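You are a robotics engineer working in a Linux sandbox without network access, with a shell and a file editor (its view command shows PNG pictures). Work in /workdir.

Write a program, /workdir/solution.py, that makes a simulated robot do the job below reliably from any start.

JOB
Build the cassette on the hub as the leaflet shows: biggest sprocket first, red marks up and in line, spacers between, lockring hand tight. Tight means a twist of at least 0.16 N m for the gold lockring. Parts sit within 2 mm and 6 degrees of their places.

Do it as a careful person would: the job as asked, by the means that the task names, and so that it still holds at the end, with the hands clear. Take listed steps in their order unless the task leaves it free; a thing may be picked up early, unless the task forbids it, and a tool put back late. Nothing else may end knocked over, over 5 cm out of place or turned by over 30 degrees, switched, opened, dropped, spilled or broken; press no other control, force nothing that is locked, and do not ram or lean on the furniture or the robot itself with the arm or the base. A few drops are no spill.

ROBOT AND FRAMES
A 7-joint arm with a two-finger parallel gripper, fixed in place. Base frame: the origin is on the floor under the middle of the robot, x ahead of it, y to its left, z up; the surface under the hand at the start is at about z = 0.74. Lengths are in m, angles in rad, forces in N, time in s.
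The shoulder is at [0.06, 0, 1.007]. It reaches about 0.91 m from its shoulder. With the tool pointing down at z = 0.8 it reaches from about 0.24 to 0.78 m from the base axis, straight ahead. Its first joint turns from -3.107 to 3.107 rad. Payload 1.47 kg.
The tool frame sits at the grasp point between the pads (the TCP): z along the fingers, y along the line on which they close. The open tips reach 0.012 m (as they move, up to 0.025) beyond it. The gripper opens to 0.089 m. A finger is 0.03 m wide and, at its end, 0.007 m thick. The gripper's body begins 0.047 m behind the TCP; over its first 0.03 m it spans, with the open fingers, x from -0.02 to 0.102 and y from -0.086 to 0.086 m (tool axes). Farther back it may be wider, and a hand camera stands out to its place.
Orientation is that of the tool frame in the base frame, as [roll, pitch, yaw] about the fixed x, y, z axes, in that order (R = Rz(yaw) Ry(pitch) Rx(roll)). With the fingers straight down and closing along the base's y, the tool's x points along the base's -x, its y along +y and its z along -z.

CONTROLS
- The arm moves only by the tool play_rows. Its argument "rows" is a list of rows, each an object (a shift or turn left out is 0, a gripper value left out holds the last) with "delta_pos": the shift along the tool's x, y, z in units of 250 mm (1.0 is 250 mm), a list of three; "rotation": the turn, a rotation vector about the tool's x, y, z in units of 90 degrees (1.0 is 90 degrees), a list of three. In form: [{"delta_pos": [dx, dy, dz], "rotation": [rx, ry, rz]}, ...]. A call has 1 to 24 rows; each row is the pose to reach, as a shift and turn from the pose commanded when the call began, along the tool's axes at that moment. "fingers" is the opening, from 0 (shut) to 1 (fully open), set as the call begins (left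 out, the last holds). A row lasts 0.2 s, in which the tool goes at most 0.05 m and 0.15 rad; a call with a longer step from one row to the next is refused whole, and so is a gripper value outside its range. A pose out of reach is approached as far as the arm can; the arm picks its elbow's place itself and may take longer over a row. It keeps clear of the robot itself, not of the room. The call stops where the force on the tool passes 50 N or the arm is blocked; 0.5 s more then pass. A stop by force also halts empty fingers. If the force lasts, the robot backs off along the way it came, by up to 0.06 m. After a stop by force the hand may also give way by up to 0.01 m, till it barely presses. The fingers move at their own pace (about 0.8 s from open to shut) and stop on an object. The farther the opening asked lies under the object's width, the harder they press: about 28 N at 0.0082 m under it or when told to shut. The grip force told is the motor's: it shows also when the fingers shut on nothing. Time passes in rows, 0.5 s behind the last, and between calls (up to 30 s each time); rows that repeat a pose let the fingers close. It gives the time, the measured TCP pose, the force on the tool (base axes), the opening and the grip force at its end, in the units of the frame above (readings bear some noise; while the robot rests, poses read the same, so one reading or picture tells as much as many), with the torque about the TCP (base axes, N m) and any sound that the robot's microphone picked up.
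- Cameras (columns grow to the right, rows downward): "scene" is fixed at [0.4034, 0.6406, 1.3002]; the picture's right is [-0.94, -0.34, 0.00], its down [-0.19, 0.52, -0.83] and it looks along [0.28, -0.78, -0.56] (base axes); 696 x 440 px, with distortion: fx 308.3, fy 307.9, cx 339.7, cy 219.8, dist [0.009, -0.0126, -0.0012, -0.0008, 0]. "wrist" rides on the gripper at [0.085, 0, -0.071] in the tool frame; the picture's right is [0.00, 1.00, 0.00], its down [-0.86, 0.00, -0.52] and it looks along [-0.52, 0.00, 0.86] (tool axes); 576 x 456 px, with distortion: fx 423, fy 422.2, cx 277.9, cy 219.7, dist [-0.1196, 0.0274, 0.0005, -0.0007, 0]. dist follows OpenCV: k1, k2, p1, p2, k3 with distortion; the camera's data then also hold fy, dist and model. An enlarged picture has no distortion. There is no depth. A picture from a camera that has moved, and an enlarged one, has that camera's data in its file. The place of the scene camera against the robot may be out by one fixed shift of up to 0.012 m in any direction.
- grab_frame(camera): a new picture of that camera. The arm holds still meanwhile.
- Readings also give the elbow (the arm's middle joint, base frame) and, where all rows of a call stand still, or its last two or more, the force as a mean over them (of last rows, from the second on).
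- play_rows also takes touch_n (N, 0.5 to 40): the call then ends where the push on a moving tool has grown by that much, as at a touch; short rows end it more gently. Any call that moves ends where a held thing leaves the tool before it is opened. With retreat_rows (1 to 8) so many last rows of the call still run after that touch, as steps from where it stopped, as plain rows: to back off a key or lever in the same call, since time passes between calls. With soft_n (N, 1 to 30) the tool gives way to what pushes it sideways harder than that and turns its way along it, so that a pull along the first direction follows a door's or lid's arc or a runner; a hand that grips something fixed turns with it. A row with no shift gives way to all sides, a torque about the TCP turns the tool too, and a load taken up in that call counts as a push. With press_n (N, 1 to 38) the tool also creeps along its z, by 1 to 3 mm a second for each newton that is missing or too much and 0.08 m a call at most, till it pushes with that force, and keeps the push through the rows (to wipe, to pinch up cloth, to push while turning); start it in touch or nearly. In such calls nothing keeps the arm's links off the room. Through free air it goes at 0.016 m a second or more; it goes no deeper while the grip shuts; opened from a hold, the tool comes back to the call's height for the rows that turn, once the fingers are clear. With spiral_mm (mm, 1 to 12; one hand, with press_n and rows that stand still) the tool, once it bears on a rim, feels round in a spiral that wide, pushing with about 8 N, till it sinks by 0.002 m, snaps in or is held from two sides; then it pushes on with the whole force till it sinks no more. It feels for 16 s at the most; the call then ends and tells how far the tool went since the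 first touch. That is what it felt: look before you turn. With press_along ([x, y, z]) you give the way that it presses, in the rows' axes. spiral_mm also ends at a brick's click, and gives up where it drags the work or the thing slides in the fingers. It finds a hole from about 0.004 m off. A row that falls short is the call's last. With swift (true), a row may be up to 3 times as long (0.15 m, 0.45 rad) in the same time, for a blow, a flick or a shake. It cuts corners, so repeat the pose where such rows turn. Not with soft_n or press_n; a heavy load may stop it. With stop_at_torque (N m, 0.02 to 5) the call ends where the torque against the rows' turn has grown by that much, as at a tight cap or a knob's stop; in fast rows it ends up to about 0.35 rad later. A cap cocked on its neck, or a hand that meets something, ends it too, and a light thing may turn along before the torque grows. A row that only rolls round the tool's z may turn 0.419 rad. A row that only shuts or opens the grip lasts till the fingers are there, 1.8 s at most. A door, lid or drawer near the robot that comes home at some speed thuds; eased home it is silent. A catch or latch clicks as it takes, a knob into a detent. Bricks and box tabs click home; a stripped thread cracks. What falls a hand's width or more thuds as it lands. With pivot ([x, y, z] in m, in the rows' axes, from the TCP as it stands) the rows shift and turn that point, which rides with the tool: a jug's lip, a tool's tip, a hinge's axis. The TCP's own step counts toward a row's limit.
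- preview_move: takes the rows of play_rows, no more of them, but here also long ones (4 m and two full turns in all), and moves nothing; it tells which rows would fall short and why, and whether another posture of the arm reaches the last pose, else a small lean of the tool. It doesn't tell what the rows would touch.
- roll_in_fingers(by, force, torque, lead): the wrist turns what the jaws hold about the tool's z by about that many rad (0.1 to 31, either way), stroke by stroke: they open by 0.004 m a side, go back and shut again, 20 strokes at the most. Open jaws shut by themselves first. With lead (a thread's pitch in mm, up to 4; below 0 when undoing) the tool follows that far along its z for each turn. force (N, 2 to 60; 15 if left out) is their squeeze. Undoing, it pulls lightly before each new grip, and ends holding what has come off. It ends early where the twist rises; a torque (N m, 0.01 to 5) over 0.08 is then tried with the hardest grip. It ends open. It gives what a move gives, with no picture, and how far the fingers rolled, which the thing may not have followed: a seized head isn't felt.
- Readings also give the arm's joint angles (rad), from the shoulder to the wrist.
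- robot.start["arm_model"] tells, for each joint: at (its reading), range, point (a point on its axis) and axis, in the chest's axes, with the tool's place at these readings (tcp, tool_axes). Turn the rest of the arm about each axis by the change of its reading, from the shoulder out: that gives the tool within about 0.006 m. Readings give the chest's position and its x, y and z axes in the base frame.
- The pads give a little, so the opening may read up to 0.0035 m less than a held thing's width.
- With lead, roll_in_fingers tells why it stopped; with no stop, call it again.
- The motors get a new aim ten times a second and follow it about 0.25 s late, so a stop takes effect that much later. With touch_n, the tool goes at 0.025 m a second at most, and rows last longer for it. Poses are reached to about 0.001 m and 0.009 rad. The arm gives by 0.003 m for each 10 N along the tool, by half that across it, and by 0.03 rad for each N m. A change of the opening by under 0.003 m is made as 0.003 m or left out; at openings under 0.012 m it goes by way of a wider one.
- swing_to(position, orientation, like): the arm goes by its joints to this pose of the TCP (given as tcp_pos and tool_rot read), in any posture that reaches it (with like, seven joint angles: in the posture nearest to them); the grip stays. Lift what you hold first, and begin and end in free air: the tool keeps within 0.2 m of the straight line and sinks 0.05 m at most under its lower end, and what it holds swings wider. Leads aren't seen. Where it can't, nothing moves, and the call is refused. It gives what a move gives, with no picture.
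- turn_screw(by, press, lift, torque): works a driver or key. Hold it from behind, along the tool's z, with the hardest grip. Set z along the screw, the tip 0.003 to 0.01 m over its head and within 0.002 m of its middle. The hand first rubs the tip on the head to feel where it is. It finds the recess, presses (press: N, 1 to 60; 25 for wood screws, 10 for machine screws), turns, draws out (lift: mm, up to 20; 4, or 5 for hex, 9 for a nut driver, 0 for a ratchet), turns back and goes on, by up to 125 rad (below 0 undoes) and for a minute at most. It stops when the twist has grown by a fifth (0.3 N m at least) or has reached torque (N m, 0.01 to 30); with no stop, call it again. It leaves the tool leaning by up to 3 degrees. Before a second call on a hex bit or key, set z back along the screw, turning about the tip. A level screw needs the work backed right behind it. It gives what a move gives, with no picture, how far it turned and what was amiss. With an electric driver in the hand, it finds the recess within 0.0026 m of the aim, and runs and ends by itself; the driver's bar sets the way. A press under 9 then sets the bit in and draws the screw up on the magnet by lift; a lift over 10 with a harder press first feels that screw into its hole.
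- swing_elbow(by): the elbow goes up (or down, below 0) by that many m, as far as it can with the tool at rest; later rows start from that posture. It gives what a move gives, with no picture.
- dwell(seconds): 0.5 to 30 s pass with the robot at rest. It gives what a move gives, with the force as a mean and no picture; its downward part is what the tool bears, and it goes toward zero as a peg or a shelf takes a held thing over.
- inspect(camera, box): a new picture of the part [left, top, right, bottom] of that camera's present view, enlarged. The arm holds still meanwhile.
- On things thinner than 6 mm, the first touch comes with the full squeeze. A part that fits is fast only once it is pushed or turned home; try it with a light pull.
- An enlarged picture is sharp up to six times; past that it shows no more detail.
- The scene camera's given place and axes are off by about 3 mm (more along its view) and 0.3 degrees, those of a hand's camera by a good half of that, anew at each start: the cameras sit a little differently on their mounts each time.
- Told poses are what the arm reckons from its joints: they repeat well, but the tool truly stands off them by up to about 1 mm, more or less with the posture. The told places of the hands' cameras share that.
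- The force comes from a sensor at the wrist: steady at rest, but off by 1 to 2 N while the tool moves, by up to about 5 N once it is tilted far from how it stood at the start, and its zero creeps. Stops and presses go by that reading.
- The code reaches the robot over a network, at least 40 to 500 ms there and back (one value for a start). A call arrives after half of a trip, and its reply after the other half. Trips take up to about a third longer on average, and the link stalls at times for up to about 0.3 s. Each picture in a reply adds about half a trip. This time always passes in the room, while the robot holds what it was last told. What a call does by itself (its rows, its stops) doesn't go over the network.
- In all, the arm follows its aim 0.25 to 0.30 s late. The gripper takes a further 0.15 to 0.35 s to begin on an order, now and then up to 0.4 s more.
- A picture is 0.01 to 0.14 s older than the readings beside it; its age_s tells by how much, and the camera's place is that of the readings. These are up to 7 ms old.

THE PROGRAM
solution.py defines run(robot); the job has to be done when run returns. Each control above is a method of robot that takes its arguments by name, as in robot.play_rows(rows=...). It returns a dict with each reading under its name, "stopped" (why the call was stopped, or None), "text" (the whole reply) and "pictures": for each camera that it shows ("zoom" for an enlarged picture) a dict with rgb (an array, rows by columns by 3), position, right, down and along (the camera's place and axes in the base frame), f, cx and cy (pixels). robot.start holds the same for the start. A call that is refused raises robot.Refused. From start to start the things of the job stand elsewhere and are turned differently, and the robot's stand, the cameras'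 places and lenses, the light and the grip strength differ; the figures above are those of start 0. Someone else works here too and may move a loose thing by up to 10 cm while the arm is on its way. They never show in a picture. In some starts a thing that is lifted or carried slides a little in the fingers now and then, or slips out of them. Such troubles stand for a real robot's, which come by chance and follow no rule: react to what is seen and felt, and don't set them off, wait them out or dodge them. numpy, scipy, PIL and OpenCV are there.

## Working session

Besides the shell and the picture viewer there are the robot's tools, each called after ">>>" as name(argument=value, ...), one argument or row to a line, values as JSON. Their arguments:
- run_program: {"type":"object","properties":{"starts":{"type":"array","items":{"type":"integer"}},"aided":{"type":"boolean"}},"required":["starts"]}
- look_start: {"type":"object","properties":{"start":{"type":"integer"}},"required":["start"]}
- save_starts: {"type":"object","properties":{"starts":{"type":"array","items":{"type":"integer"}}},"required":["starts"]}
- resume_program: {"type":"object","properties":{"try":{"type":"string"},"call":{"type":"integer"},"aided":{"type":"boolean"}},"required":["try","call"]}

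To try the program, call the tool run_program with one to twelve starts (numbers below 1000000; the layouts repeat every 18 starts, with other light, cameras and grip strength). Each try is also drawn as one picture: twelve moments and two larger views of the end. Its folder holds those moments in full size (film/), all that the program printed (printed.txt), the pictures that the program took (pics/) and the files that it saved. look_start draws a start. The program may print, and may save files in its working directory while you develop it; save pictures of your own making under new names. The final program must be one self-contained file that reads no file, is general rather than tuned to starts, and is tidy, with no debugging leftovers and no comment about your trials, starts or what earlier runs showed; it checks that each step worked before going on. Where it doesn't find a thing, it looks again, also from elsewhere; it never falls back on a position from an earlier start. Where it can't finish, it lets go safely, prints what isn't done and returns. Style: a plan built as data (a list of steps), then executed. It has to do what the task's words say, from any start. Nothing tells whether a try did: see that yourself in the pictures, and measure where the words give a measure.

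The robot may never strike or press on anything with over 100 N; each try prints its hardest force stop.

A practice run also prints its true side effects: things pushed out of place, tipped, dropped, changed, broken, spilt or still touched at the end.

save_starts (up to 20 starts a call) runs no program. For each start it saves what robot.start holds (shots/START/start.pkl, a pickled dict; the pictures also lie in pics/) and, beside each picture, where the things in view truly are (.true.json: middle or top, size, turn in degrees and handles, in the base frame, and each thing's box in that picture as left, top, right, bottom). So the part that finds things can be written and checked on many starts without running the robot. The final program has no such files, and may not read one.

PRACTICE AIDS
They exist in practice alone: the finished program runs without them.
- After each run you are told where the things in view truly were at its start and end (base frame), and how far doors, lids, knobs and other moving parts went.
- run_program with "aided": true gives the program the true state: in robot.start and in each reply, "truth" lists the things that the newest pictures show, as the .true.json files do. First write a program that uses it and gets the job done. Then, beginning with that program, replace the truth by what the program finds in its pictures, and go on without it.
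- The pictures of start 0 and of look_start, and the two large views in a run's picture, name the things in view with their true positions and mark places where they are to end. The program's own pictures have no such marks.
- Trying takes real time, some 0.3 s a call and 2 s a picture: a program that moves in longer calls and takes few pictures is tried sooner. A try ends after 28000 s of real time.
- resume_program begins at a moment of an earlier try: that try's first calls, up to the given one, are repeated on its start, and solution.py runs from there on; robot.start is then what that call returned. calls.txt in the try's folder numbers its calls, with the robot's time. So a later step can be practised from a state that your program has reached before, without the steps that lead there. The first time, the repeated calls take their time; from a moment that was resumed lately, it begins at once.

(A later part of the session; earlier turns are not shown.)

```bash
cd /workdir/my; cat src/c_vision.py
```

```text
# ---------------------------------------------------------------- seeing

def sample(image, pixels):
    """Bilinear values of an image at an array of (column, row) places of shape (m, n, 2)."""
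    pixels = pixels.astype(np.float32)
    return cv2.remap(image, pixels[..., 0], pixels[..., 1], cv2.INTER_LINEAR, borderMode=cv2.BORDER_REPLICATE)


def edge_directions(image):
    """Doubled-angle edge directions: of about unit length on edges and zero elsewhere."""
    gx, gy = (cv2.Sobel(image, cv2.CV_32F, *order) / 8 for order in ((1, 0), (0, 1)))
    weight = 1 / ((gx * gx + gy * gy).sum(axis=2) + 25)
    return np.dstack([(gx * gx - gy * gy).sum(axis=2) * weight, 2 * (gx * gy).sum(axis=2) * weight])


class View:
    """A hand-camera picture, placed in the base frame through the calibrated mount."""

    def __init__(self, picture, mount, balance=1.0):
        self.rgb, self.balance = picture["rgb"], balance
        axes = np.array([picture["right"], picture["down"], picture["along"]], float).T
        told = Pose(picture["position"], Rotation.from_matrix(axes).as_matrix())
        self.tool = told @ NOMINAL_MOUNT.inverse()
        self.camera = self.tool @ mount
        self.focal = np.array([picture["f"], picture.get("fy", picture["f"])], float)
        self.centre = np.array([picture["cx"], picture["cy"]], float)
        self.dist = np.array(picture.get("dist", np.zeros(5)), float)
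        self.size = np.array(self.rgb.shape[1::-1])
        self._smooth, self._directions = {}, {}

    def project(self, points):
        local = (points - self.camera.p) @ self.camera.R
        xy = local[..., :2] / np.maximum(local[..., 2:], 1e-3)
        k1, k2, p1, p2, k3 = self.dist
        x, y = xy[..., 0], xy[..., 1]
        r2 = np.minimum(x * x + y * y, 1.5)
        gain = 1 + r2 * (k1 + r2 * (k2 + r2 * k3))
        xy = np.stack([x * gain + 2 * p1 * x * y + p2 * (r2 + 2 * x * x),
                       y * gain + 2 * p2 * x * y + p1 * (r2 + 2 * y * y)], axis=-1)
        return xy * self.focal + self.centre

    def contains(self, pixels, margin=2):
        return ((pixels >= margin) & (pixels <= self.size - 1 - margin)).all(axis=-1)

    def in_line(self, point, other):
        """Whether two points show at about the same place."""
        return np.linalg.norm(self.project(point) - self.project(other)) < 10 * MM * self.pixels_per_metre(point)

    def pixels_per_metre(self, point):
        return self.focal[0] / max((point - self.camera.p) @ self.camera.R[:, 2], 0.02)

    def middle_at(self, z):
        """Where the camera's axis meets the level plane at height z."""
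        along = self.camera.R[:, 2]
        return self.camera.p + along * (z - self.camera.p[2]) / along[2]

    def smooth(self, sigma):
        """The picture blurred, on a scale that evens out contrast between dark and bright."""
        sigma = round(sigma, 1)
        if sigma not in self._smooth:
            self._smooth[sigma] = cv2.GaussianBlur(np.sqrt(self.rgb.astype(np.float32) + 20) * 20, (0, 0), sigma)
        return self._smooth[sigma]

    def agreement(self, outline, pose, blur=0.35 * MM):
        """How well the picture's edges run along an outline: up to 1."""
        sigma = max(round(2 * blur * self.pixels_per_metre(pose.p)) / 2, 1.0)
        if sigma not in self._directions:
            self._directions[sigma] = edge_directions(self.smooth(sigma) * sigma)
        _, pixels, normals = outline.in_view(self, pose)
        if len(pixels) < 20:
            return 0.0
        doubled = np.c_[normals[:, 0] ** 2 - normals[:, 1] ** 2, 2 * normals[:, 0] * normals[:, 1]]
        return float((sample(self._directions[sigma], pixels[None])[0] * doubled).sum(axis=1).mean())

    def colours(self, points):
        """Shares of red, green and blue at base-frame points, as three rows."""
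        rgb = (sample(self.rgb, self.project(points)[None])[0] + 5.0) * self.balance
        return (rgb / rgb.sum(axis=1, keepdims=True)).T

    def redness(self, points):
        red, green, blue = self.colours(points)
        return red - 2 * green + blue


@lru_cache(maxsize=16)
def template_spectra(outline, yaw, size):
    """For each level of a turned outline, its height and the spectrum that correlates an edge map with it."""
    points = outline.points @ turn_z(yaw).T
    votes = -np.exp(2j * (np.arctan2(outline.tangents[:, 1], outline.tangents[:, 0]) + yaw)) / len(points)
    cells, levels = np.round(points[:, :2] / CELL).astype(int), np.round(points[:, 2] / (3 * MM))
    layers = []
    for level in np.unique(levels):
        on, kernel = levels == level, np.zeros((size, size), np.complex64)
        np.add.at(kernel, (cells[on, 1], cells[on, 0]), votes[on])
        layers.append((points[on, 2].mean(), fft2(kernel).conj()))
    return layers


class EdgeMap:
    """A view's edges as they would lie on planes parallel to a frame's xy plane, for template search."""

    def __init__(self, view, frame, half_span):
        self.view, self.frame = view, frame
        size = next_fast_len(int(2 * half_span / CELL), real=True)
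        self.steps = (np.arange(size) - size / 2) * CELL
        self._spectra = {}

    def spectrum(self, rise):
        key = round(rise / MM)
        if key not in self._spectra:
            x, y = np.meshgrid(self.steps, self.steps)
            pixels = self.view.project(self.frame.apply(np.dstack([x, y, np.full_like(x, rise)])))
            blur = max(0.5 * CELL * self.view.pixels_per_metre(self.frame.raised(rise).p), 0.5)
            flat = cv2.GaussianBlur(sample(self.view.smooth(blur), pixels), (0, 0), 0.7)
            field = edge_directions(flat) * self.view.contains(pixels)[..., None]
            self._spectra[key] = fft2(field[..., 0] + 1j * field[..., 1])
        return self._spectra[key]

    def match(self, outline, rise, yaw):
        """For each cell, how well the outline fits with its origin there."""
        layers = template_spectra(outline, yaw, len(self.steps))
        return ifft2(sum(self.spectrum(rise + height) * spectrum for height, spectrum in layers)).real

    def detect(self, part, rise=0.0, lenience=0.0, most=24):
        """(score, pose) of all that looks like the part with its top this far over the frame's plane."""
        yaws = np.arange(8) * np.pi / 4 / part.teeth if part.teeth else [0.0]
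        scores = np.array([self.match(part.template, rise, yaw) for yaw in yaws])
        best, found = scores.max(axis=0), []
        for _ in range(most):
            row, column = np.unravel_index(best.argmax(), best.shape)
            if best[row, column] < part.least_score - lenience:
                break
            pose = self.frame @ Pose([*self.steps[[column, row]], rise], turn_z(yaws[scores[:, row, column].argmax()]))
            if has_colour_of(part, self.view, pose):
                found.append((float(best[row, column]), pose))
            cv2.circle(best, (int(column), int(row)), 12, 0.0, -1)
        return found


def has_colour_of(part, view, pose):
    """Spacers are blue, the lockring is golden and the hub stands on a blue plate."""
    if part is SPACER:
        red, _, blue = view.colours(pose.apply(ring_points(np.mean(SPACER_RADII))))
        return np.median(blue - red) > 0.05
    if part is LOCKRING:
        return np.median(view.redness(pose.apply(ring_points(np.mean(LOCKRING_RADII))))) < -0.055
    if part is HUB:
        red, _, blue = view.colours(pose.at_height(BENCH_HEIGHT + 5 * MM).apply(ring_points(35 * MM)))
        return np.mean(blue - red > 0.04) > 0.3
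    return True


def turned_to_mark(part, view, pose):
    """The pose spun so that x points to the red mark, else to the widest spline; and whether the mark shows."""
    if part is HUB:
        turns = np.radians(np.arange(0, 360, 4))
        mark = np.c_[np.full(6, 16.2), np.zeros(6), np.linspace(-30, -8, 6)] * MM
    elif part.teeth:
        turns = np.arange(part.teeth) * 2 * np.pi / part.teeth
        mark = np.c_[np.linspace(17.2, min(20.5, part.width / MM / 2 - 4.6), 6), np.zeros((6, 2))] * MM
    else:
        return pose, True
    red = np.array([view.redness(pose.spun(turn).apply(mark)).mean() for turn in turns])
    if part is HUB:
        red *= [pose.spun(turn).R[:, 0] @ (view.camera.p - pose.p) > 16 * MM for turn in turns]
        red = (np.roll(red, 2) + np.roll(red, 1) + red + np.roll(red, -1) + np.roll(red, -2)) / 5
    if red.max() - np.median(red) > 0.08:
        return pose.spun(turns[red.argmax()]), True
    return max((pose.spun(turn) for turn in turns), key=lambda spun: view.agreement(part.outline, spun)), False


def nearest_edges(view, pixels, normals, reach):
    """For each pixel, the signed distance along its normal to the best edge, and that edge's strength."""
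    step = max(0.5, reach / 12)
    offsets = np.arange(-np.ceil(reach / step) - 2, np.ceil(reach / step) + 3) * step
    profile = sample(view.smooth(max(0.8, reach / 5)), pixels[:, None] + offsets[:, None] * normals[:, None])
    slope = np.linalg.norm(profile[:, 2:] - profile[:, :-2], axis=2) / (2 * step) * max(1.0, reach / 4)
    before, middle, after = slope[:, :-2], slope[:, 1:-1], slope[:, 2:]
    offsets = offsets[2:-2]
    merit = np.sqrt(middle) * np.exp(-(offsets / reach) ** 2) * ((middle >= before) & (middle >= after))
    at = np.arange(len(pixels)), merit.argmax(axis=1)
    bend = np.minimum(before[at] - 2 * middle[at] + after[at], -1e-6)
    distance = offsets[at[1]] + step * np.clip((before[at] - after[at]) / (2 * bend), -0.5, 0.5)
    return distance, np.where(merit[at] > 0, middle[at], 0.0)


def fit_outline(views, outline, start, leeway, reaches=(1.0, 0.7, 0.5, 0.35, 0.25, 0.25), prior=None):
    """Pull a pose onto the pictures' edges; returns it with the share of its outline that matches.

    leeway is the expected spread about the prior (three shifts, three turns); reaches are in mm.
    """
    pose, prior, share = start, prior or start, 0.0
    stiffness = np.diag(1 / np.asarray(leeway, float) ** 2)
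    for reach in reaches:
        matches = []
        for view in views:
            points, pixels, normals = outline.in_view(view, pose)
            if len(points) < 20:
                return pose, 0.0
            scale = view.pixels_per_metre(pose.p)
            window = max(reach * MM * scale, 1.5)
            distance, strength = nearest_edges(view, pixels, normals, window)
            matches.append((view, points, pixels + distance[:, None] * normals, normals,
                            np.clip((strength - 1.5) / 2.5, 0, 1), window, scale))
        for _ in range(4):
            hessian, gradient, shares = stiffness.copy(), stiffness @ prior.offset_from(pose), []
            for view, points, edges, normals, trust, window, scale in matches:
                world = pose.apply(points)
                pixels = view.project(world)
                error = ((edges - pixels) * normals).sum(axis=1)
                by_shift = np.stack([((view.project(world + 1e-5 * axis) - pixels) * normals).sum(axis=1) / 1e-5
                                     for axis in np.eye(3)], axis=1)
                jacobian = np.c_[by_shift, np.cross(world - pose.p, by_shift)]
                weight = trust / (1 + (error / (0.3 * window)) ** 2) ** 2 / window ** 2
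                hessian += jacobian.T @ (jacobian * weight[:, None])
                gradient += jacobian.T @ (error * weight)
                shares.append(np.mean(trust * (abs(error) < max(0.13 * MM * scale, 0.7))))
            pose, share = pose.nudged(np.linalg.solve(hessian, gradient)), float(np.mean(shares))
    return pose, share


def measure(views, part, guess, tilt_leeway=0.002, shifts=((0, 0, 0),)):
    """The best fit of a part near a guess, started at each of the shifts (mm), and its matching share."""
    spin = 0.05 if part.teeth or part is HUB else 1e-4
    leeway = [3 * MM] * 3 + [tilt_leeway] * 2 + [spin]
    fits = [fit_outline(views, part.outline, Pose(guess.p + np.array(shift) * MM, guess.R), leeway,
                        reaches=reaches, prior=guess)
            for shift in shifts for reaches in ((0.7, 0.5, 0.35, 0.25, 0.25), (2, 1.5, 1, 0.7, 0.5, 0.35, 0.25, 0.25))]
    return max(fits, key=lambda fit: fit[1])


def along_sight(view, point, distances):
    """Shifts (mm) along the line of sight to a point: where one picture leaves the most doubt."""
    return [distance * unit(point - view.camera.p) for distance in distances]


def locate(views, part, guess, radius, rises=(-4, 0, 4), tilt_leeway=0.03, steepest=0.35, lenience=0.12, others=()):
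    """The part's pose within a radius of a guess, or None if it doesn't show there.

    It is tried at these rises (mm) over the guess, and at ever greater tilts until it fits well.
    What shows at the other places given is passed over.
    """
    view = views[0]

    def eligible(start):
        return (level_distance(start.p, guess.p) < radius and has_colour_of(part, view, start)
                and not any(view.in_line(start.p, other) for other in others))

    def promise(entry):
        return entry[0] + sum(other.agreement(part.template, entry[1], 1 * MM) for other in views[1:])

    pose, share = measure(views, part, guess, tilt_leeway)
    share *= eligible(pose)
    for ring, tilt in enumerate(np.arange(0.0, steepest, 0.17)):
        found = []
        for axis in ring_points(tilt, count=min(6 * ring, 18) or 1):
            edges = EdgeMap(view, guess.nudged(np.r_[0.0, 0.0, 0.0, axis]), radius + part.width / 2 + 5 * MM)
            found += [entry for rise in rises for entry in edges.detect(part, rise * MM, 0.42, most=5)
                      if eligible(entry[1])]
        starts = [turned_to_mark(part, view, start)[0] for _, start in sorted(found, key=promise)[-4:]]
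        fits = [measure(views, part, start, 0.08 if tilt else tilt_leeway, along_sight(view, start.p, (-1.5, 0, 1.5)))
                for start in starts]
        fit, fit_share = max((fit for fit in fits if eligible(fit[0])), key=lambda fit: fit[1], default=(None, 0.0))
        if fit_share > share + min(0.35 * tilt, 0.12):      # a ring fits a mirrored tilt about as well as its own
            pose, share = fit, fit_share
        if share > part.least_share + (0.15 if part.teeth else 0.06):
            break
    if part.teeth and len(views) > 1 and 0.3 < share < 0.66:      # two views can disagree by a millimetre
        alone = measure([view], part, pose, 0.08, along_sight(view, pose.p, (-3, -1.5, 0, 1.5, 3)))
        pose, share = alone if alone[1] > 0.72 else (pose, share)
    pose, marked = max((turned_to_mark(part, other, pose) for other in views), key=lambda turned: turned[1])
    log('   locate', part.name, fmt(pose), 'share %.2f' % share, marked, 'shift', (pose.p - guess.p) * 1000, 'level %.2f' % tilt)  # DBG
    return pose if share > part.least_share - (lenience if marked else -0.04) else None


def measure_hub(view, guess, lenience=0.0):
    """The hub's upright pose within a few millimetres of a guess, or None if it doesn't show there."""
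    pose, share = measure([view], HUB, guess)
    if share < HUB.least_share + 0.12:
        pose, share = measure([view], HUB, guess, shifts=list(product((-1.5, 0, 1.5), (-1.5, 0, 1.5), (-2, 0, 2))))
    log('   hub', fmt(pose), 'share %.2f' % share, 'moved', (pose.p - guess.p) * 1000)  # DBG
    return Pose(pose.p, turn_z(pose.yaw)) if share > HUB.least_share - lenience else None


def hub_drift(view, hub, ring):
    """How far to the picture's side of its known place the hub shows through a held ring; None if it's unclear."""
    eye, points = ring.inverse().apply(view.camera.p), (ring.inverse() @ hub).apply(HUB.outline.points)
    crossing = eye + (points - eye) * eye[2] / (eye[2] - points[:, 2:])
    visible = HUB.outline.only(np.linalg.norm(crossing, axis=1) < 14.8 * MM)
    fits = [fit_outline([view], visible, Pose(hub.p + np.array([x, y, 0]) * MM, hub.R), [2 * MM] * 2 + [1e-4] * 4,
                        reaches=(0.7, 0.5, 0.35, 0.25, 0.25), prior=hub) for x, y in product((-0.8, 0, 0.8), repeat=2)]
    pose, share = max(fits, key=lambda fit: fit[1])
    side = unit(view.camera.R[:, 0] * [1, 1, 0])
    log('   drift', (pose.p - hub.p) * 1000, 'side', side * (side @ (pose.p - hub.p)) * 1000, 'share %.2f' % share)  # DBG
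    return side * (side @ (pose.p - hub.p)) if share > 0.42 else None


def measure_on_hub(view, part, hub, seat):
    """A sprocket's best fit on the hub's axis, from its seat upward, and its matching share."""
    places = [hub.raised(height) for height in np.arange(seat - 2 * MM, 8 * MM, 0.5 * MM)]
    guess = max(places, key=lambda place: view.agreement(part.template, place))
    return measure([view], part, guess, shifts=[(0, 0, rise) for rise in (-1, 0, 1)])


def spacer_shows(view, hub, seat):
    """Whether a blue ring lies round the hub on the camera's side, anywhere from its seat upward."""
    ring = ring_points(np.mean(SPACER_RADII))
    near = ring[unit(ring)[:, :2] @ unit((view.camera.p - hub.p)[:2]) > 0.5]
    colours = [view.colours(near + hub.raised(height).p) for height in np.arange(seat, 0.0, 1 * MM)]
    log('   blue', np.array([np.mean(blue - red > 0.05) for red, _, blue in colours])[::3])  # DBG
    return any(np.mean(blue - red > 0.05) > 0.6 for red, _, blue in colours)


def rim_is_covered(view, hub):
    """Whether something blue lies across the hub's rim."""
    red, _, blue = view.colours(hub.apply(ring_points(15 * MM, count=72)))
    log('   rim blue %.2f' % np.mean(blue - red > 0.12))  # DBG
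    return np.mean(blue - red > 0.12) > 0.08


def colour_balance(picture):
    """Gains for red, green and blue that take out the colour cast, judged by the fully open fingers."""
    view = View(picture, NOMINAL_MOUNT)
    pads = np.array(list(product(range(-10, 11, 2), (-44.4, 44.4), range(-14, 5, 2)))) * MM
    return FINGER_COLOUR / np.median(view.colours(view.tool.apply(pads)), axis=1)


def calibrate_mount(pictures):
    """The camera's true mount, from where the fully open fingers show."""
    views = [View(picture, NOMINAL_MOUNT) for picture in pictures]
    for view in views:
        view.camera = NOMINAL_MOUNT
    fits = [fit_outline(views, finger_outline(), Pose(depth * MM * NOMINAL_MOUNT.R[:, 2]), [3 * MM] * 3 + [0.003] * 3,
                        reaches=(3, 2, 1.2, 0.8, 0.5, 0.4, 0.4), prior=Pose()) for depth in (-6, -3, 0, 3, 6)]
    fingers, _ = max(fits, key=lambda fit: fit[1])
    return fingers.inverse() @ NOMINAL_MOUNT
```

```bash
cd /workdir/my; cat src/d_arm.py
```

```text
# ---------------------------------------------------------------- the arm

class Arm:
    """Moves the tool to poses in the base frame, keeping track of the pose last commanded."""

    def __init__(self, robot):
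        self.robot = robot
        self.mount, self.balance = NOMINAL_MOUNT, 1.0
        self.note(robot.start)
        self.aim = self.tool

    def note(self, reply):
        self.tool = Pose(reply["tcp_pos"], Rotation.from_euler("xyz", reply["tool_rot"]).as_matrix())
        self.force, self.torque = np.array(reply["force"]), np.array(reply["torque"])
        self.opening, self.squeeze = reply["gripper_width"], reply["grasp_force"]
        self.joints, self.clock = reply["joint angles"], reply["clock"]
        self.reply = reply  # DBG
        dbg_note(self)  # DBG

    def play(self, poses, **options):
        """Runs through the poses, one row each; returns whether the tool got to the last."""
        rows = []
        for pose in poses:
            step = self.aim.inverse() @ pose
            rows.append({"delta_pos": (step.p / 0.25).tolist(),
                         "rotation": (Rotation.from_matrix(step.R).as_rotvec() / (np.pi / 2)).tolist()})
        reply = self.robot.play_rows(rows=rows, **options)
        self.note(reply)
        miss = self.tool.offset_from(poses[-1])
        on_line = np.linalg.norm(miss[:2]) < 3 * MM and np.linalg.norm(miss[3:]) < 0.03
        cut_short = bool(reply["stopped"]) or "out of reach" in reply["text"]
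        if "press_n" in options and not cut_short:
            self.aim = poses[-1].at_height(self.tool.p[2] - ARM_GIVE * max(self.force[2], 0.0))
        elif not cut_short:
            self.aim = poses[-1]
        elif on_line and "now the measured one" not in reply["text"]:
            self.aim = poses[-1].at_height(self.tool.p[2])
        else:
            self.aim = self.tool
        if "left the tool" in reply["text"]:
            show(self, 'SLIPPED')  # DBG
            raise Setback("it slipped out of the fingers")
        arrived = on_line and abs(miss[2]) < 4 * MM and not cut_short
        if not arrived and "press_n" not in options and "touch_n" not in options: log("   not arrived", miss * 1000, reply["stopped"])  # DBG
        return arrived

    def follow(self, poses, settle=0, **options):
        poses = poses + poses[-1:] * settle
        return all(self.play(poses[i:i + 24], **options) for i in range(0, len(poses), 24))

    def move(self, *targets, step=0.04, settle=0, **options):
        """Goes straight to each target in turn."""
        poses, start = [], self.aim
        for target in targets:
            poses += straight_path(start, target, step)
            start = target
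        return self.follow(poses, settle, **options)

    def travel(self, target):
        """Goes to a pose by way of the travel height; an arm that has wound itself up is unwound once."""
        arrived = self.follow(route(self.aim, target), settle=2)
        if not arrived or abs(self.joints[0]) > 2.6 or abs(self.joints[2]) > 1.6 or self.wrist_flipped():
            log('   unwinding', self.joints)  # DBG
            self.unwind()
            arrived = self.follow(route(self.aim, target), settle=2)
        if arrived:
            self.catch_up()
        return arrived

    def unwind(self):
        self.rise()
        self.swing(resting_pose(self.aim))

    def wrist_flipped(self):
        return abs(self.joints[4]) > 1.6 and self.joints[5] < 0.0

    def rise(self):
        """Goes up and in, to where it can swing freely. A flipped wrist swings back only with the hand held outward."""
        rest = resting_pose(self.aim)
        if self.wrist_flipped():
            log('   unflipping', self.joints)  # DBG
            self.move(rest.nudged(np.r_[0.0, 0.0, 0.0, -1.4 * turn_z(azimuth(rest.p))[:, 1]]), settle=1)
            self.swing(rest)
        elif self.aim.p[2] < 1.0:
            self.follow(route(self.aim, rest), settle=1)

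    def catch_up(self):
        """At rest in free air, corrects the commanded pose by any miss that isn't mere scatter; tells if it did."""
        miss = self.tool.offset_from(self.aim)
        off = abs(miss) > [0.55 * MM, 0.55 * MM, 0.7 * MM, 0.008, 0.008, 0.008]
        self.aim = self.aim.nudged(miss * off)
        return off.any()

    def park(self, target, step=0.01):
        """Goes to a pose in free air and corrects until the readings agree with it."""
        for _ in range(3):
            if not self.move(target, step=step, settle=1):
                return False
            if not self.catch_up():
                break
        return True

    def swing(self, target):
        """Goes by the joints to a pose high in free air; returns whether it could."""
        posture = [azimuth(target.p), 0.1, 0.0, 1.8, 0.0, 1.2, wrist_angle(target.p, target.heading)]
        try:
            self.note(self.robot.swing_to(position=target.p.tolist(), like=[float(q) for q in posture],
                                          orientation=Rotation.from_matrix(target.R).as_euler("xyz").tolist()))
        except self.robot.Refused:
            return False
        arrived = np.linalg.norm(self.tool.p - target.p) < 3 * MM
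        self.aim = target if arrived else self.tool
        return arrived

    def set_opening(self, opening):
        self.play([self.aim], fingers=float(np.clip((opening + 1 * MM) / 0.09, 0.0, 1.0)))

    def twist_about(self, point):
        """The torque on the tool about the upright axis through a point."""
        return self.torque[2] + np.cross(self.tool.p - point, self.force)[2]

    def picture(self):
        return self.robot.grab_frame(camera="wrist")["pictures"]["wrist"]

    def look(self):
        return View(self.picture(), self.mount, self.balance)

    def look_at(self, part, place, margin=10 * MM):
        """An enlarged view of where the part should be; the whole view if that place is out of sight."""
        lens = View(self.robot.start["pictures"]["wrist"], self.mount)
        lens.camera = self.tool @ self.mount
        if not lens.contains(lens.project(place.p)):
            return self.look()
        pixels = np.clip(lens.project(place.apply(ring_points(part.width / 2 + margin))), 0, lens.size).astype(int)
        reply = self.robot.inspect(camera="wrist", box=np.r_[pixels.min(axis=0), pixels.max(axis=0)].tolist())
        return View(reply["pictures"]["zoom"], self.mount, self.balance)


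def straight_path(start, end, step):
    way = end.offset_from(start)
    count = int(np.ceil(max(np.linalg.norm(way[:3]) / step, np.linalg.norm(way[3:]) / 0.14, 1e-6)))
    return [start.nudged(way * (i + 1) / count) for i in range(count)]


def level_path(start, end):
    """Tool poses along a line, with the wrist angle and the lean changing evenly."""
    first, last = (np.array([*pose.p, wrist_angle(pose.p, pose.heading), pose.lean]) for pose in (start, end))
    turn = abs(last - first)[3:].sum() + abs(wrap(azimuth(end.p) - azimuth(start.p)))
    count = int(np.ceil(max(np.linalg.norm(end.p - start.p) / 0.04, turn / 0.13, 1e-6)))
    return [Pose(at[:3], pointing_down(heading_for(at[:3], at[3]), at[4]))
            for at in np.linspace(first, last, count + 1)[1:]]


def route(start, end):
    """Tool poses up to the travel height, across, and down."""
    over_start, over_end = (pose.at_height(max(pose.p[2], TRAVEL_HEIGHT)) for pose in (start, end))
    corners = [start, over_start, *level_path(over_start, over_end), end]
    return [pose for pair in zip(corners, corners[1:]) for pose in straight_path(*pair, 0.045)]


def resting_pose(tool):
    """A pose high over the bench, in the same direction from the shoulder and with the same heading."""
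    return Pose(SHOULDER + 0.55 * turn_z(azimuth(tool.p))[:, 0], pointing_down(tool.heading))


def viewpoint(angle, radius):
    """A tool pose from which the camera surveys the bench at this azimuth and distance from the shoulder."""
    reach = min(radius, 0.56)
    outward = turn_y(-np.arctan2(radius - reach, 0.35))
    place = SHOULDER + reach * turn_z(angle)[:, 0]
    return Pose(place, turn_z(angle) @ outward @ pointing_down(-np.pi / 2, 0.26)).at_height(1.06)


def overhead(camera):
    """The tool pose that puts the camera at this place, looking straight down."""
    axes = pointing_down(heading_for(camera, 0.0), 0.54)
    return Pose(camera - axes @ CAMERA_PLACE, axes)
```

```bash
cd /workdir/my; head -c 29000 src/e_job.py
```

```text
# ---------------------------------------------------------------- the job

class Bench:
    """What has been seen where, and the search for what hasn't."""

    def __init__(self, arm):
        self.arm = arm
        self.seen = {part: [] for part in (HUB, *SPROCKETS, SPACER, LOCKRING)}     # (score, pose) of each sighting
        self.pegs = []      # places of the pegs that the parts wait on
        self.rows = 0.0     # direction of the rows of spacers
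        self.side = 0.0     # direction between the last two views from above

    def places(self, *parts):
        return [pose.p for part in parts for _, pose in self.seen[part]]

    def distance_to_pegs(self, spot):
        return min(level_distance(spot, peg) for peg in self.pegs)

    def enter(self, part, score, pose):
        """Keeps the best sighting of each place."""
        if all(level_distance(pose.p, other.p) > 15 * MM or score > rival for rival, other in self.seen[part]):
            self.forget(part, pose)
            self.seen[part].append((score, pose))

    def forget(self, part, pose):
        self.seen[part] = [entry for entry in self.seen[part] if level_distance(pose.p, entry[1].p) > 15 * MM]

    def search(self, wanted):
        """Surveys the bench anew until it has seen the wanted number of each part; returns the pictures."""
        arm, pictures = self.arm, []
        self.seen.update({part: [] for part in wanted})
        arm.rise()
        spots = [(np.radians(angle), 0.43) for angle in range(-75, 106, 30)]
        spots += [(np.radians(angle), 0.68) for angle in range(-70, 91, 20)]
        while spots and any(len(self.seen[part]) < count for part, count in wanted.items()):
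            known = self.places(*self.seen)
            focus = np.mean(known, axis=0) if known else arm.aim.p
            spot = min(spots, key=lambda s: level_distance(viewpoint(*s).p, focus))
            spots.remove(spot)
            if not arm.swing(viewpoint(*spot)):
                log('swing refused', spot)  # DBG
                continue
            pictures.append(arm.picture())
            view = View(pictures[-1], arm.mount, arm.balance)
            edges = EdgeMap(view, Pose(view.middle_at(BENCH_HEIGHT)).at_height(0.0), 0.32)
            for part in wanted:
                for score, pose in edges.detect(part, part.waits_at):
                    self.enter(part, score, turned_to_mark(part, view, pose)[0])
            log('survey', np.degrees(spot[0]), spot[1], [len(v) for v in self.seen.values()])  # DBG
        return pictures

    def look_down(self, spot):
        """Views straight down from either side of a spot; the sides change from look to look."""
        self.side += 1.1
        cameras = [Pose(spot + way * turn_z(self.side)[:, 0]).at_height(HUB.waits_at + 0.19).p for way in (-0.04, 0.04)]
        return [self.arm.look() for camera in cameras if self.arm.swing(overhead(camera))]

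    def look_for(self, part, last_place, hub):
        """Finds a stray part, lying any way: near where it was last, else from ever farther pegs."""
        stations = sorted([hub.p, *self.pegs], key=lambda spot: level_distance(spot, last_place))
        others = self.places(part)
        self.arm.rise()
        self.arm.set_opening(0.09)
        while stations:
            station, views = stations[0], self.look_down(stations[0])
            stations = [spot for spot in stations if level_distance(spot, station) > 0.14]
            log('  looking at', station * 1000, self.arm.reply['clock'])  # DBG
            middle = Pose(last_place if level_distance(station, last_place) < 0.1 else station).at_height(BOARD_HEIGHT)
            tiles = [Pose(spot) for spot in (middle.p, *middle.apply(ring_points(0.115, count=6)))]
            regions = [(Pose(hub.p), 0.03, range(-24, 17, 4), 0.9)] if level_distance(station, hub.p) < 0.1 else []
            regions += [(tiles[0], 0.07, range(-40, 57, 6), 0.9)]
            regions += [(tile, 0.07, range(-12, 31, 6), 0.1) for tile in tiles[1:]]
            regions += [(tile, 0.07, range(-40, 57, 8), 0.9) for tile in tiles[1:]]
            for centre, radius, rises, steepest in regions if views else []:
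                place = locate(views, part, centre, radius, rises, steepest=steepest, lenience=0.08, others=others)
                if place is not None:
                    return place
        raise Setback(f"the {part.name} wasn't found")

    def take_stock(self, parts):
        """Notes where these parts wait, and their pegs; returns the pictures taken."""
        pictures = self.search(Counter(parts))
        for part, entries in self.seen.items(): log('  stock', part.name, [(round(s, 2), (p.p[:2] * 1000).round(), round(np.degrees(p.yaw))) for s, p in entries])  # DBG
        self.pegs += self.places(*SPROCKETS, SPACER)
        steps = np.array([complex(*(a - b)[:2]) for a, b in combinations(self.places(SPACER), 2)])
        steps = steps[(abs(steps) > 50 * MM) & (abs(steps) < 78 * MM)]
        if len(steps):
            self.rows = np.angle(np.sum((steps / abs(steps)) ** 4)) / 4
        return pictures


@dataclass
class Load:
    """A part in the hand."""

    part: Part
    held: Pose          # its pose in the tool frame
    yaw: float          # its yaw on the hub
    face_up: bool = False
    tries: int = 0


class Job:
    """The state of the assembly, and the actions that the plan is made of."""

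    def __init__(self, robot):
        self.arm = Arm(robot)
        self.bench = Bench(self.arm)
        self.hub = None
        self.drift = np.zeros(3)    # from where the hub shows from aside to where it shows from right above
        self.stack = []         # (part, height of its top over the hub's rim)
        self.load = None
        self.short_steps = 0    # how many more short steps the lockring is to be turned by
        self.lost_at = None     # where the part of the present step was last known to be
        self.home = None        # where it waited
        self.misses = []        # headings at which it couldn't be picked up

    # ---- finding

    def survey(self):
        """Calibrates the hand camera on the fingers and notes where the parts wait."""
        arm = self.arm
        arm.set_opening(0.09)
        first = arm.picture()
        arm.mount, arm.balance = calibrate_mount([first]), colour_balance(first)
        pictures = self.bench.take_stock([HUB, *STACKING_ORDER])
        arm.mount = calibrate_mount([first] + pictures[:5])
        log('mount', arm.mount.offset_from(NOMINAL_MOUNT) * 1000)  # DBG

    def find_hub(self):
        """Measures the hub's place and the direction of its red mark from close by."""
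        arm = self.arm
        if not self.bench.seen[HUB]:
            self.bench.search({HUB: 3})
        arm.rise()
        for _, guess in sorted(self.bench.seen[HUB], key=lambda entry: -entry[0]):
            for side in (0.0, 2.1, -2.1):
                if not arm.swing(overhead(guess.p + 0.055 * guess.spun(side).R[:, 0] + 0.19 * UP)):
                    continue
                view = arm.look()
                found = EdgeMap(view, Pose(guess.p), 0.07).detect(HUB)
                log('hub candidates', [(s, fmt(p)) for s, p in found])  # DBG
                if not found and self.hub is None:
                    break
                pose, _ = turned_to_mark(HUB, view, found[0][1] if found else self.hub)
                pose, _ = measure([view], HUB, pose, shifts=along_sight(view, guess.p, (-4, 0, 4)))
                marked, clear = turned_to_mark(HUB, view, pose)
                pose = measure_hub(view, marked, lenience=0.15)
                log('hub', fmt(marked), clear, 'r', level_distance(marked.p, SHOULDER))  # DBG
                if clear and pose is not None:
                    self.hub = pose
                    return
        self.bench.seen[HUB] = []
        raise Setback("the hub wasn't found")

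    def see_hub(self):
        """Measures the hub anew, as the arm's readings differ a little from posture to posture."""
        pose = measure_hub(self.arm.look_at(HUB, self.hub), self.hub)
        if pose is None:
            self.back_off()
            self.find_hub()
            raise Setback("the hub had to be found again")
        self.hub = pose

    def see_load(self):
        """Measures how the part sits in the hand; returns the view."""
        load = self.load
        view = self.arm.look_at(load.part, self.arm.tool @ load.held)
        pose = locate([view], load.part, view.tool @ load.held, 15 * MM, rises=(-3, 0, 3, 6))
        if pose is None:
            raise Setback(f"the {load.part.name} doesn't show in the hand")
        load.held = view.tool.inverse() @ pose
        load.face_up = load.face_up or turned_to_mark(load.part, view, pose)[1]
        return view

    def whereabouts(self, part, stray):
        """Where the part was seen; it is looked for if it has gone missing."""
        sightings = self.bench.seen[part]
        if stray:
            return self.bench.look_for(part, self.hub.p if self.lost_at is None else self.lost_at, self.hub)
        if part is SPACER:
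            return min((pose for _, pose in sightings), key=lambda pose: level_distance(pose.p, self.hub.p))
        return max(sightings, key=lambda entry: entry[0])[1]

    # ---- picking up

    def obstacles(self, place):
        """The hub, the pegs and the parts on them, other than what stands at this place, as upright posts."""
        x, y, rim = self.hub.p
        posts = [(x, y, rim + 12 * MM, 9 * MM), (x, y, rim, 21 * MM), (x, y, rim - FLANGE_DEPTH, FLANGE_RADIUS)]
        posts += [(x, y, rim + top, part.width / 2) for part, top in self.stack]
        posts += [(*spot, part.width / 2) for part in (*SPROCKETS, LOCKRING) for spot in self.bench.places(part)]
        for x, y, z in self.bench.pegs:
            posts += [(x, y, z + 8 * MM, 17 * MM), (x, y, z, 22 * MM)]
        return np.array([post for post in posts if level_distance(np.array(post), place) > 12 * MM])

    def choose_grip(self, part, place, stray, present=None):
        """The tool pose that takes the part, and the part's yaw on the hub.

        The hand is in reach at both places, clear of the rest and, if its present pose is given, near to that.
        """
        hand, posts = hand_points(part.width + 11 * MM), self.obstacles(place.p)
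        headings = turns = np.radians(np.arange(0, 360, 10))
        if part.teeth:
            headings = place.yaw + np.arange(2 * part.teeth) * np.pi / part.teeth
        elif part is SPACER and any(np.linalg.norm(place.p - peg) < 8 * MM for peg in self.bench.pegs):
            headings = self.bench.rows + np.arange(4) * np.pi / 2       # between the ribs that it rests on

        def cost_at_hub(tool):
            wrist = wrist_angle(tool.p, tool.heading) + (0.0 if tool.lean > 0.1 else np.pi / 2)
            return min(strain(tool), 20) + 0.5 * abs(wrist) + 30 * max(-tool.lean - 0.1, tool.lean - 0.6, 0)

        options = []
        for lean in [*LEANS, *STEEP_LEANS] if stray else LEANS:
            easiest = min(turns, key=lambda heading: cost_at_hub(part.grip(self.hub.raised(0.03), heading, lean)))
            for heading in headings:
                tool = part.grip(place, heading, lean)
                yaw = self.hub.yaw if part.teeth else place.yaw + easiest - heading
                at_hub = Pose(self.hub.p + 0.03 * UP, turn_z(yaw)) @ place.inverse() @ tool
                gap = clearance(tool.apply(hand), posts)
                cost = (strain(tool.at_height(TRAVEL_HEIGHT)) + cost_at_hub(at_hub)
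                        + lean * (8 + 1000 * abs(part.contact(place, heading))) + 2000 * part.slant(place, heading)
                        + 0.2 * abs(wrist_angle(tool.p, heading) - wrist_angle(at_hub.p, at_hub.heading))
                        + 3000 * max(8 * MM - gap, 0) + 100 * max(20 * MM - gap, 0)
                        + sum(10 * np.cos(heading - miss) ** 8 for miss in self.misses))
                if present is not None:
                    cost += 3 * np.linalg.norm(tool.offset_from(present)[3:])
                options.append((cost, tool, yaw))
                options[-1] += (at_hub, gap)  # DBG
        best = min(options, key=lambda option: option[0]); options = [best[:3]]  # DBG
        log('  grip: cost %.1f wrists %.0f %.0f lean %.0f gap %.1f hublean %.0f slant %.1f' % (best[0], np.degrees(wrist_angle(place.p, best[1].heading)), np.degrees(wrist_angle(self.hub.p, best[3].heading)), np.degrees(best[1].lean), best[4] * 1000, np.degrees(best[3].lean), 1000 * part.slant(place, best[1].heading)))  # DBG
        _, tool, yaw = min(options, key=lambda option: option[0])
        return tool, yaw

    def approach(self, part, stray):
        """Brings the open hand over the part and measures where it lies."""
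        arm, guess = self.arm, self.whereabouts(part, stray)
        self.bench.forget(part, guess)
        self.lost_at = guess.p
        arm.set_opening(part.width + 11 * MM)
        above = self.choose_grip(part, guess, stray)[0].raised(max(SPROCKETS[0].waits_at - guess.p[2], 0.0) + 0.028)
        if stray:
            arm.travel(above.at_height(max(above.p[2], TRAVEL_HEIGHT)))
            arm.move(above, step=0.005, settle=2, touch_n=4)
            show(arm, 'above')  # DBG
            return locate([arm.look_at(part, guess)], part, guess, 12 * MM, steepest=0.1, lenience=0.0) or guess
        arm.travel(above)
        show(arm, 'above')  # DBG
        place = locate([arm.look_at(part, guess, 22 * MM)], part, guess, 25 * MM, tilt_leeway=0.01)
        self.home = place if place is not None and place.tilt < 0.1 else guess
        if place is None:
            self.bench.take_stock(STACKING_ORDER[len(self.stack):])
            self.bench.forget(part, guess)
            self.lost_at = None if self.bench.seen[part] else guess.p
            raise Setback(f"the {part.name} isn't where it was")
        return place

    def pick_up(self, part):
        """Takes the part by its rim and lifts it."""
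        arm, stray = self.arm, self.lost_at is not None or not self.bench.seen[part]
        place = self.approach(part, stray)
        grip, yaw = self.choose_grip(part, place, stray, arm.aim)
        self.misses.append(grip.heading)
        over = grip.at_height(arm.aim.p[2])
        arm.move(over, grip.at_height(max(grip.p[2] + 0.012, over.p[2] - 0.016)), step=0.015, settle=2)
        empty = arm.force[2]
        arm.move(grip, step=0.003, touch_n=3)
        show(arm, 'down %.1f' % ((arm.tool.p[2] - grip.p[2]) * 1000))  # DBG
        if arm.tool.p[2] - grip.p[2] > part.bite:
            raise Setback(f"the fingers met something above the {part.name}")
        shallow = arm.tool.p[2] - grip.p[2] > 1.5 * MM or part.lies_flat(place)
        arm.set_opening(part.width - (GENTLE_SQUEEZE if shallow else FULL_SQUEEZE))
        show(arm, 'grip')  # DBG
        self.load = Load(part, arm.tool.inverse() @ place, yaw)
        self.check_load()
        arm.move(grip.raised(0.012), step=0.004, settle=3)
        log('  weight %.2f of %.2f' % (empty - arm.force[2], part.weight))  # DBG
        if empty - arm.force[2] > part.weight + 1.0:
            arm.move(grip, step=0.003)
            self.load = None
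            raise Setback(f"something else comes up with the {part.name}")
        self.misses = []
        under_stack = (part.width + SPROCKETS[0].width) / 2 + 4 * MM - level_distance(place.p, self.hub.p)
        if under_stack > 0 and place.p[2] < self.hub.p[2] - 2 * FLANGE_DEPTH:
            outward = unit((place.p - self.hub.p) * [1, 1, 0])
            arm.move(Pose(arm.aim.p + under_stack * outward + 0.02 * UP, arm.aim.R), step=0.005)

    def holds_load(self):
        arm = self.arm
        return self.load is not None and arm.squeeze > 4 and abs(arm.opening - self.load.part.width) < 3 * MM

    def check_load(self):
        if not self.holds_load():
            show(self.arm, 'LOST')  # DBG
            raise Setback(f"the {self.load.part.name} isn't in the hand")

    # ---- stacking

    def on_axis(self, height, shift=(0.0, 0.0), turn=0.0):
        """The tool pose that holds the load level on the hub's axis, its top this high over the rim."""
        return Pose(self.hub.p + self.drift + [*shift, height], turn_z(self.load.yaw + turn)) @ self.load.held.inverse()

    def load_height(self):
        return (self.arm.tool @ self.load.held).p[2] - self.hub.p[2]

    def sighting_pose(self, tool, ray):
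        """The tool shifted aside, so that the camera sees the hub along this ray."""
        camera = tool.apply(CAMERA_PLACE)
        spot = camera + ray * (self.hub.p[2] - camera[2]) / ray[2]
        return Pose(tool.p + self.hub.p - spot, tool.R)

    def held_awkwardly(self):
        """Whether the load is barely held, or so askew that the hand can't well bring it onto the hub."""
        tool, load = self.on_axis(0.03), self.load
        log('  awkward? strain %.1f lean %.0f roll %.0f overhang %.1f' % (strain(tool), np.degrees(tool.lean), np.degrees(tool.R[2, 1]), 1000 * load.part.overhang(load.held)))  # DBG
        return (strain(tool) > 15 or not -0.2 < tool.lean < 0.6 or abs(tool.R[2, 1]) > 0.2
                or load.part.overhang(load.held) < 2.4 * MM)

    def line_up(self):
        """Carries the load to the hub and holds it just over the rim, with the red marks in line."""
        arm, load = self.arm, self.load
        entry = THREAD_START if load.part is LOCKRING else load.part.thickness
        above = self.on_axis(entry + 26 * MM)
        arm.travel(self.sighting_pose(above, above.R @ PAST_THE_LOAD))
        show(arm, 'sight')  # DBG
        self.check_load()
        self.see_hub()
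        self.see_load()
        if load.part.teeth:
            load.yaw = self.hub.yaw
        if strain(self.on_axis(0.03)) > strain(above) + 15:
            raise Setback(f"the {load.part.name} has turned in the fingers")
        arm.move(self.on_axis(entry + 26 * MM), self.on_axis(entry + 15 * MM), step=0.02, settle=2)
        show(arm, 'over')  # DBG
        self.check_load()
        view = self.see_load()
        drift = None if load.part is LOCKRING else hub_drift(view, self.hub, view.tool @ load.held)
        self.drift = self.drift if drift is None else drift
        arrived = arm.park(self.on_axis(entry + 3 * MM), step=0.006)
        show(arm, 'hover')  # DBG
        log('  off axis', ((arm.tool @ load.held).p - self.hub.p - self.drift) * 1000)  # DBG
        self.check_load()
        if not arrived:
            raise Setback(f"the {load.part.name} couldn't be brought over the hub")

    def wiggle(self, force, sway, turn):
        """Presses the load down while circling it a little and turning it to and fro."""
        arm = self.arm
        height = (arm.aim @ self.load.held).p[2] - self.hub.p[2]
        on_rim = self.load_height() > self.load.part.thickness - 1.2 * MM
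        middle = -(arm.tool.p - arm.aim.p)[:2] * on_rim
        poses = [self.on_axis(height, middle + sway * turn_z(phase)[:2, 0], turn * np.sin(2 * phase))
                 for phase in np.linspace(0, 2 * np.pi, 13)[1:]]
        arm.play(poses + [self.on_axis(height)] * 2, press_n=force, press_along=(-UP @ arm.aim.R).tolist())

    def check_for_slide(self):
        """Looks whether pushing has shifted the load in the fingers."""
        load, known = self.load, self.load.held
        self.see_load()
        if np.linalg.norm(load.held.p - known.p) > 1.8 * MM:
            raise Setback(f"the {load.part.name} has slid in the fingers")
        load.held = known

    def push_home(self, seat):
        """Slides the load down the hub, till it or the finger tips rest on the stack."""
        arm, part = self.arm, self.load.part
        sprockets = [top for other, top in self.stack if other.teeth]
        goal = max(seat, sprockets[-1] + part.overhang(self.load.held)) if sprockets else seat
        arm.move(self.on_axis(goal - 3 * MM), step=0.002, touch_n=5)
        efforts = list(WIGGLES)
        while True:
            show(arm, f'insert {self.load_height() * 1000:.1f} goal {goal * 1000:.1f} seat {seat * 1000:.1f}')  # DBG
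            self.check_load()
            before = self.load_height()
            if before < goal + 1.2 * MM:
                return
            if part is SPACER and before < 0.0 and len(efforts) < len(WIGGLES):
                return
            if not efforts:
                raise Setback(f"the {part.name} doesn't go down the hub")
            if len(efforts) == len(WIGGLES) - 1 and before > 0.0:
                self.check_for_slide()
            log('   wiggle', efforts[0])  # DBG
            self.wiggle(*efforts[0])
            if self.load_height() > before - 1.5 * MM:
                efforts.pop(0)

    def release(self):
        """Eases the push and lets go."""
        arm, part = self.arm, self.load.part
        arm.move(arm.aim.at_height(max(arm.aim.p[2], arm.tool.p[2])))
        self.lost_at, self.load = (arm.tool @ self.load.held).p, None
        arm.set_opening(part.width + 7 * MM)

    def is_seated(self, part, seat):
        """Looks whether the part is on the hub's splines. It may hang a little: the next part takes it down."""
        arm = self.arm
        above = arm.aim.at_height(self.hub.p[2] + 0.05)
        arm.move(above, self.sighting_pose(above, turn_z(above.heading) @ [0.3, 0.0, -1.0]), step=0.015, settle=2)
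        arm.catch_up()
        view = arm.look_at(part, self.hub.raised(seat / 2), 14 * MM)
        hub = measure_hub(view, self.hub) or self.hub
        guess, highest = hub.raised(max(seat, 0.0)), np.clip(-1 * MM, seat + 1.3 * MM, seat + 4.5 * MM)
        if part.teeth:
            guess, share = measure_on_hub(view, part, hub, seat)
            log('  seat: %.2f over, share %.2f' % ((guess.p[2] - hub.p[2] - seat) * 1000, share), guess.offset_from(hub)[[0, 1, 5]] * 1000)  # DBG
            if share > 0.45 and guess.p[2] - hub.p[2] < highest:
                return True
        elif part is SPACER:
            highest = 0.3 * MM
            if rim_is_covered(view, hub):
                return False
        else:
            highest = seat + 2 * MM
        place = locate([view], part, guess, 12 * MM, lenience=0.0 if part is SPACER else 0.12)
        if place is None:
            return part is SPACER and spacer_shows(view, hub, seat)
        log('  lies at', (place.p - hub.p) * 1000, 'seat %.1f' % (seat * 1000))  # DBG
        in_line = not part.teeth or abs(wrap(place.yaw - hub.yaw)) < np.radians(5)
        return in_line and place.p[2] - hub.p[2] < highest and level_distance(place.p, hub.p) < 2 * MM

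    def rest_on_rim(self):
        """Sets the sprocket in the hand down on the hub's rim, spline on spline; returns where it lies."""
        arm, part = self.arm, self.load.part
        crosswise = min((-0.35, 0.35), key=lambda turn: strain(self.on_axis(0.03, turn=turn)))
        arm.park(self.on_axis(part.thickness + 3 * MM, turn=crosswise))
        arm.move(self.on_axis(part.thickness - 2 * MM, turn=crosswise), step=0.002, touch_n=2)
        place = arm.tool @ self.load.held
        show(arm, 'on rim %.1f' % (self.load_height() * 1000))  # DBG
        self.release()
        self.back_off()
        return place

    def turn_over(self):
        """Turns the load face up: rests it on the hub, takes it again with the hand level and rolls the wrist."""
        arm, part = self.arm, self.load.part
        place = self.rest_on_rim()
        heading = min((heading_for(place.p, wrist) for wrist in (-0.9, 0.9)),
                      key=lambda heading: self.bench.distance_to_pegs(place.p + 0.15 * turn_z(heading)[:, 0]))
        heading += wrap(2 * part.teeth * (place.yaw - heading)) / (2 * part.teeth)
        before, after = pointing_down(heading, 1.52), pointing_down(heading + np.pi, -1.26)
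        room = part.thickness - max([top for other, top in self.stack if other.teeth], default=-FLANGE_DEPTH)
        spot = [np.clip(room - 17 * MM, -11 * MM, 8 * MM), 0.0, tip_reach(part.width) - 10 * MM]

        def holding(axes, height):
            return Pose(place.p + height * UP - axes @ spot, axes)

        arm.unwind()
        try:
            upright = min((holding(pointing_down(heading, lean), 0.09) for lean in (*LEANS, *STEEP_LEANS)), key=strain)
            if not (arm.travel(upright) and arm.move(holding(before, 0.09), settle=1) and arm.joints[5] > 0.5):
                raise Setback("the hand can't be held level")
            arm.move(holding(before, 0.035), step=0.01, settle=2)
            show(arm, 'level'); log(arm.joints)  # DBG
            place = locate([arm.look_at(part, place)], part, place, 6 * MM, steepest=0.1) or place
            if not (arm.park(holding(before, 0.035)) and arm.move(holding(before, 0.0), step=0.003, touch_n=4)):
                raise Setback(f"the level hand doesn't get round the {part.name}")
            arm.set_opening(part.width - FULL_SQUEEZE)
            self.load = Load(part, arm.tool.inverse() @ place, self.hub.yaw)
            show(arm, 'level grip')  # DBG
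            self.check_load()
            halfway = before @ turn_z(-np.copysign(np.pi / 2, arm.joints[6]))
            arm.move(holding(before, 0.09), holding(halfway, 0.09), holding(after, 0.09), step=0.015)
            show(arm, 'rolled'); log(arm.joints)  # DBG
            if arm.park(holding(after, 0.045)):
                arm.move(holding(after, 0.003), step=0.003, touch_n=4)
            show(arm, 'lowered %.1f' % (self.load_height() * 1000))  # DBG
            self.release()
        finally:
            self.back_off()
            arm.rise()

    def fit(self, part, seat):
        """Fetches the part unless it is in the hand, and slides it down to its seat."""
        if self.load is None:
            self.pick_up(part)
        self.load.tries += 1
        if self.home is not None and (self.load.tries > 3 or self.held_awkwardly()):
            self.put_back()
            raise Setback(f"the {part.name} has to be gripped afresh")
        self.line_up()
        if not self.load.face_up:
            self.turn_over()
            raise Setback(f"the {part.name} lay face down")
        self.push_home(seat)
        self.release()

    def put_on(self, part):
        """Adds the part to the stack, and looks that it is seated."""
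        top = self.stack[-1][1] if self.stack else -FLANGE_DEPTH
        seat = THREAD_START if part is LOCKRING else top + part.thickness
        lost = self.load is None and self.lost_at is not None
        fell_into_place = lost and level_distance(self.arm.aim.p, self.hub.p) < 0.025 and self.is_seated(part, seat)
        if not fell_into_place:
            self.fit(part, seat)
            if not self.is_seated(part, seat):
                raise Setback(f"the {part.name} isn't seated on the hub")
        self.stack.append((part, seat))
        self.lost_at = self.home = None

    # ---- screwing

    def ring_grip(self, height, wrist, lean):
        """The tool pose that holds the lockring on the hub, its top this high over the rim."""
        grip = LOCKRING.grip(Pose(self.hub.p + self.drift).raised(height), heading_for(self.hub.p, wrist), lean)
        return grip.raised(LOCKRING.bite - TURNING_BITE)

    def choose_stroke(self):
        """The hand's lean and how far the wrist can then turn to either side of straight ahead."""
        def sweep(lean):
            angles = np.arange(0.3, 2.35, 0.05)
            easy = [strain(self.ring_grip(THREAD_START, angle, lean)) == 0 for angle in angles]
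            return angles[max(np.cumprod(easy).sum() - 1, 0)]

        lean = max(LEANS, key=lambda lean: sweep(lean) - lean)
        return lean, sweep(lean)

    def stroke(self, height, lean, sweep):
        """Grips the lockring, turns it clockwise through one sweep and lets go; returns the twist it held last.

        Once it resists, it is turned in short steps, with the twist read at rest after each.
        """
        arm, wrist = self.arm, -sweep
        idle = arm.twist_about(self.hub.p)
        arm.set_opening(LOCKRING.width - FULL_SQUEEZE)
        show(arm, 'regrip')  # DBG
        while True:
            if abs(arm.opening - LOCKRING.width) > 2 * MM:
                self.short_steps = 5
                raise Setback("the fingers aren't on the lockring")
            if wrist > sweep - 0.05 or self.short_steps and arm.twist_about(self.hub.p) - idle > HAND_TIGHT + 0.04:
                break
            end = min(wrist + (0.1 if self.short_steps else 3.0), sweep)
            angles = np.linspace(wrist, end, int((end - wrist) / 0.14) + 2)[1:]
            poses = [self.ring_grip(height - 0.3 * MM - THREAD_LEAD * (angle + sweep), angle, lean) for angle in angles]
            free = arm.follow(poses, settle=2, stop_at_torque=2 * HAND_TIGHT if self.short_steps else SNUG)
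            free = free and arm.twist_about(self.hub.p) - idle < 0.7 * SNUG
            self.short_steps = max(self.short_steps - 1, 0) if free else 5
            self.turned += wrist_angle(self.hub.p, arm.aim.heading) - wrist  # D
```

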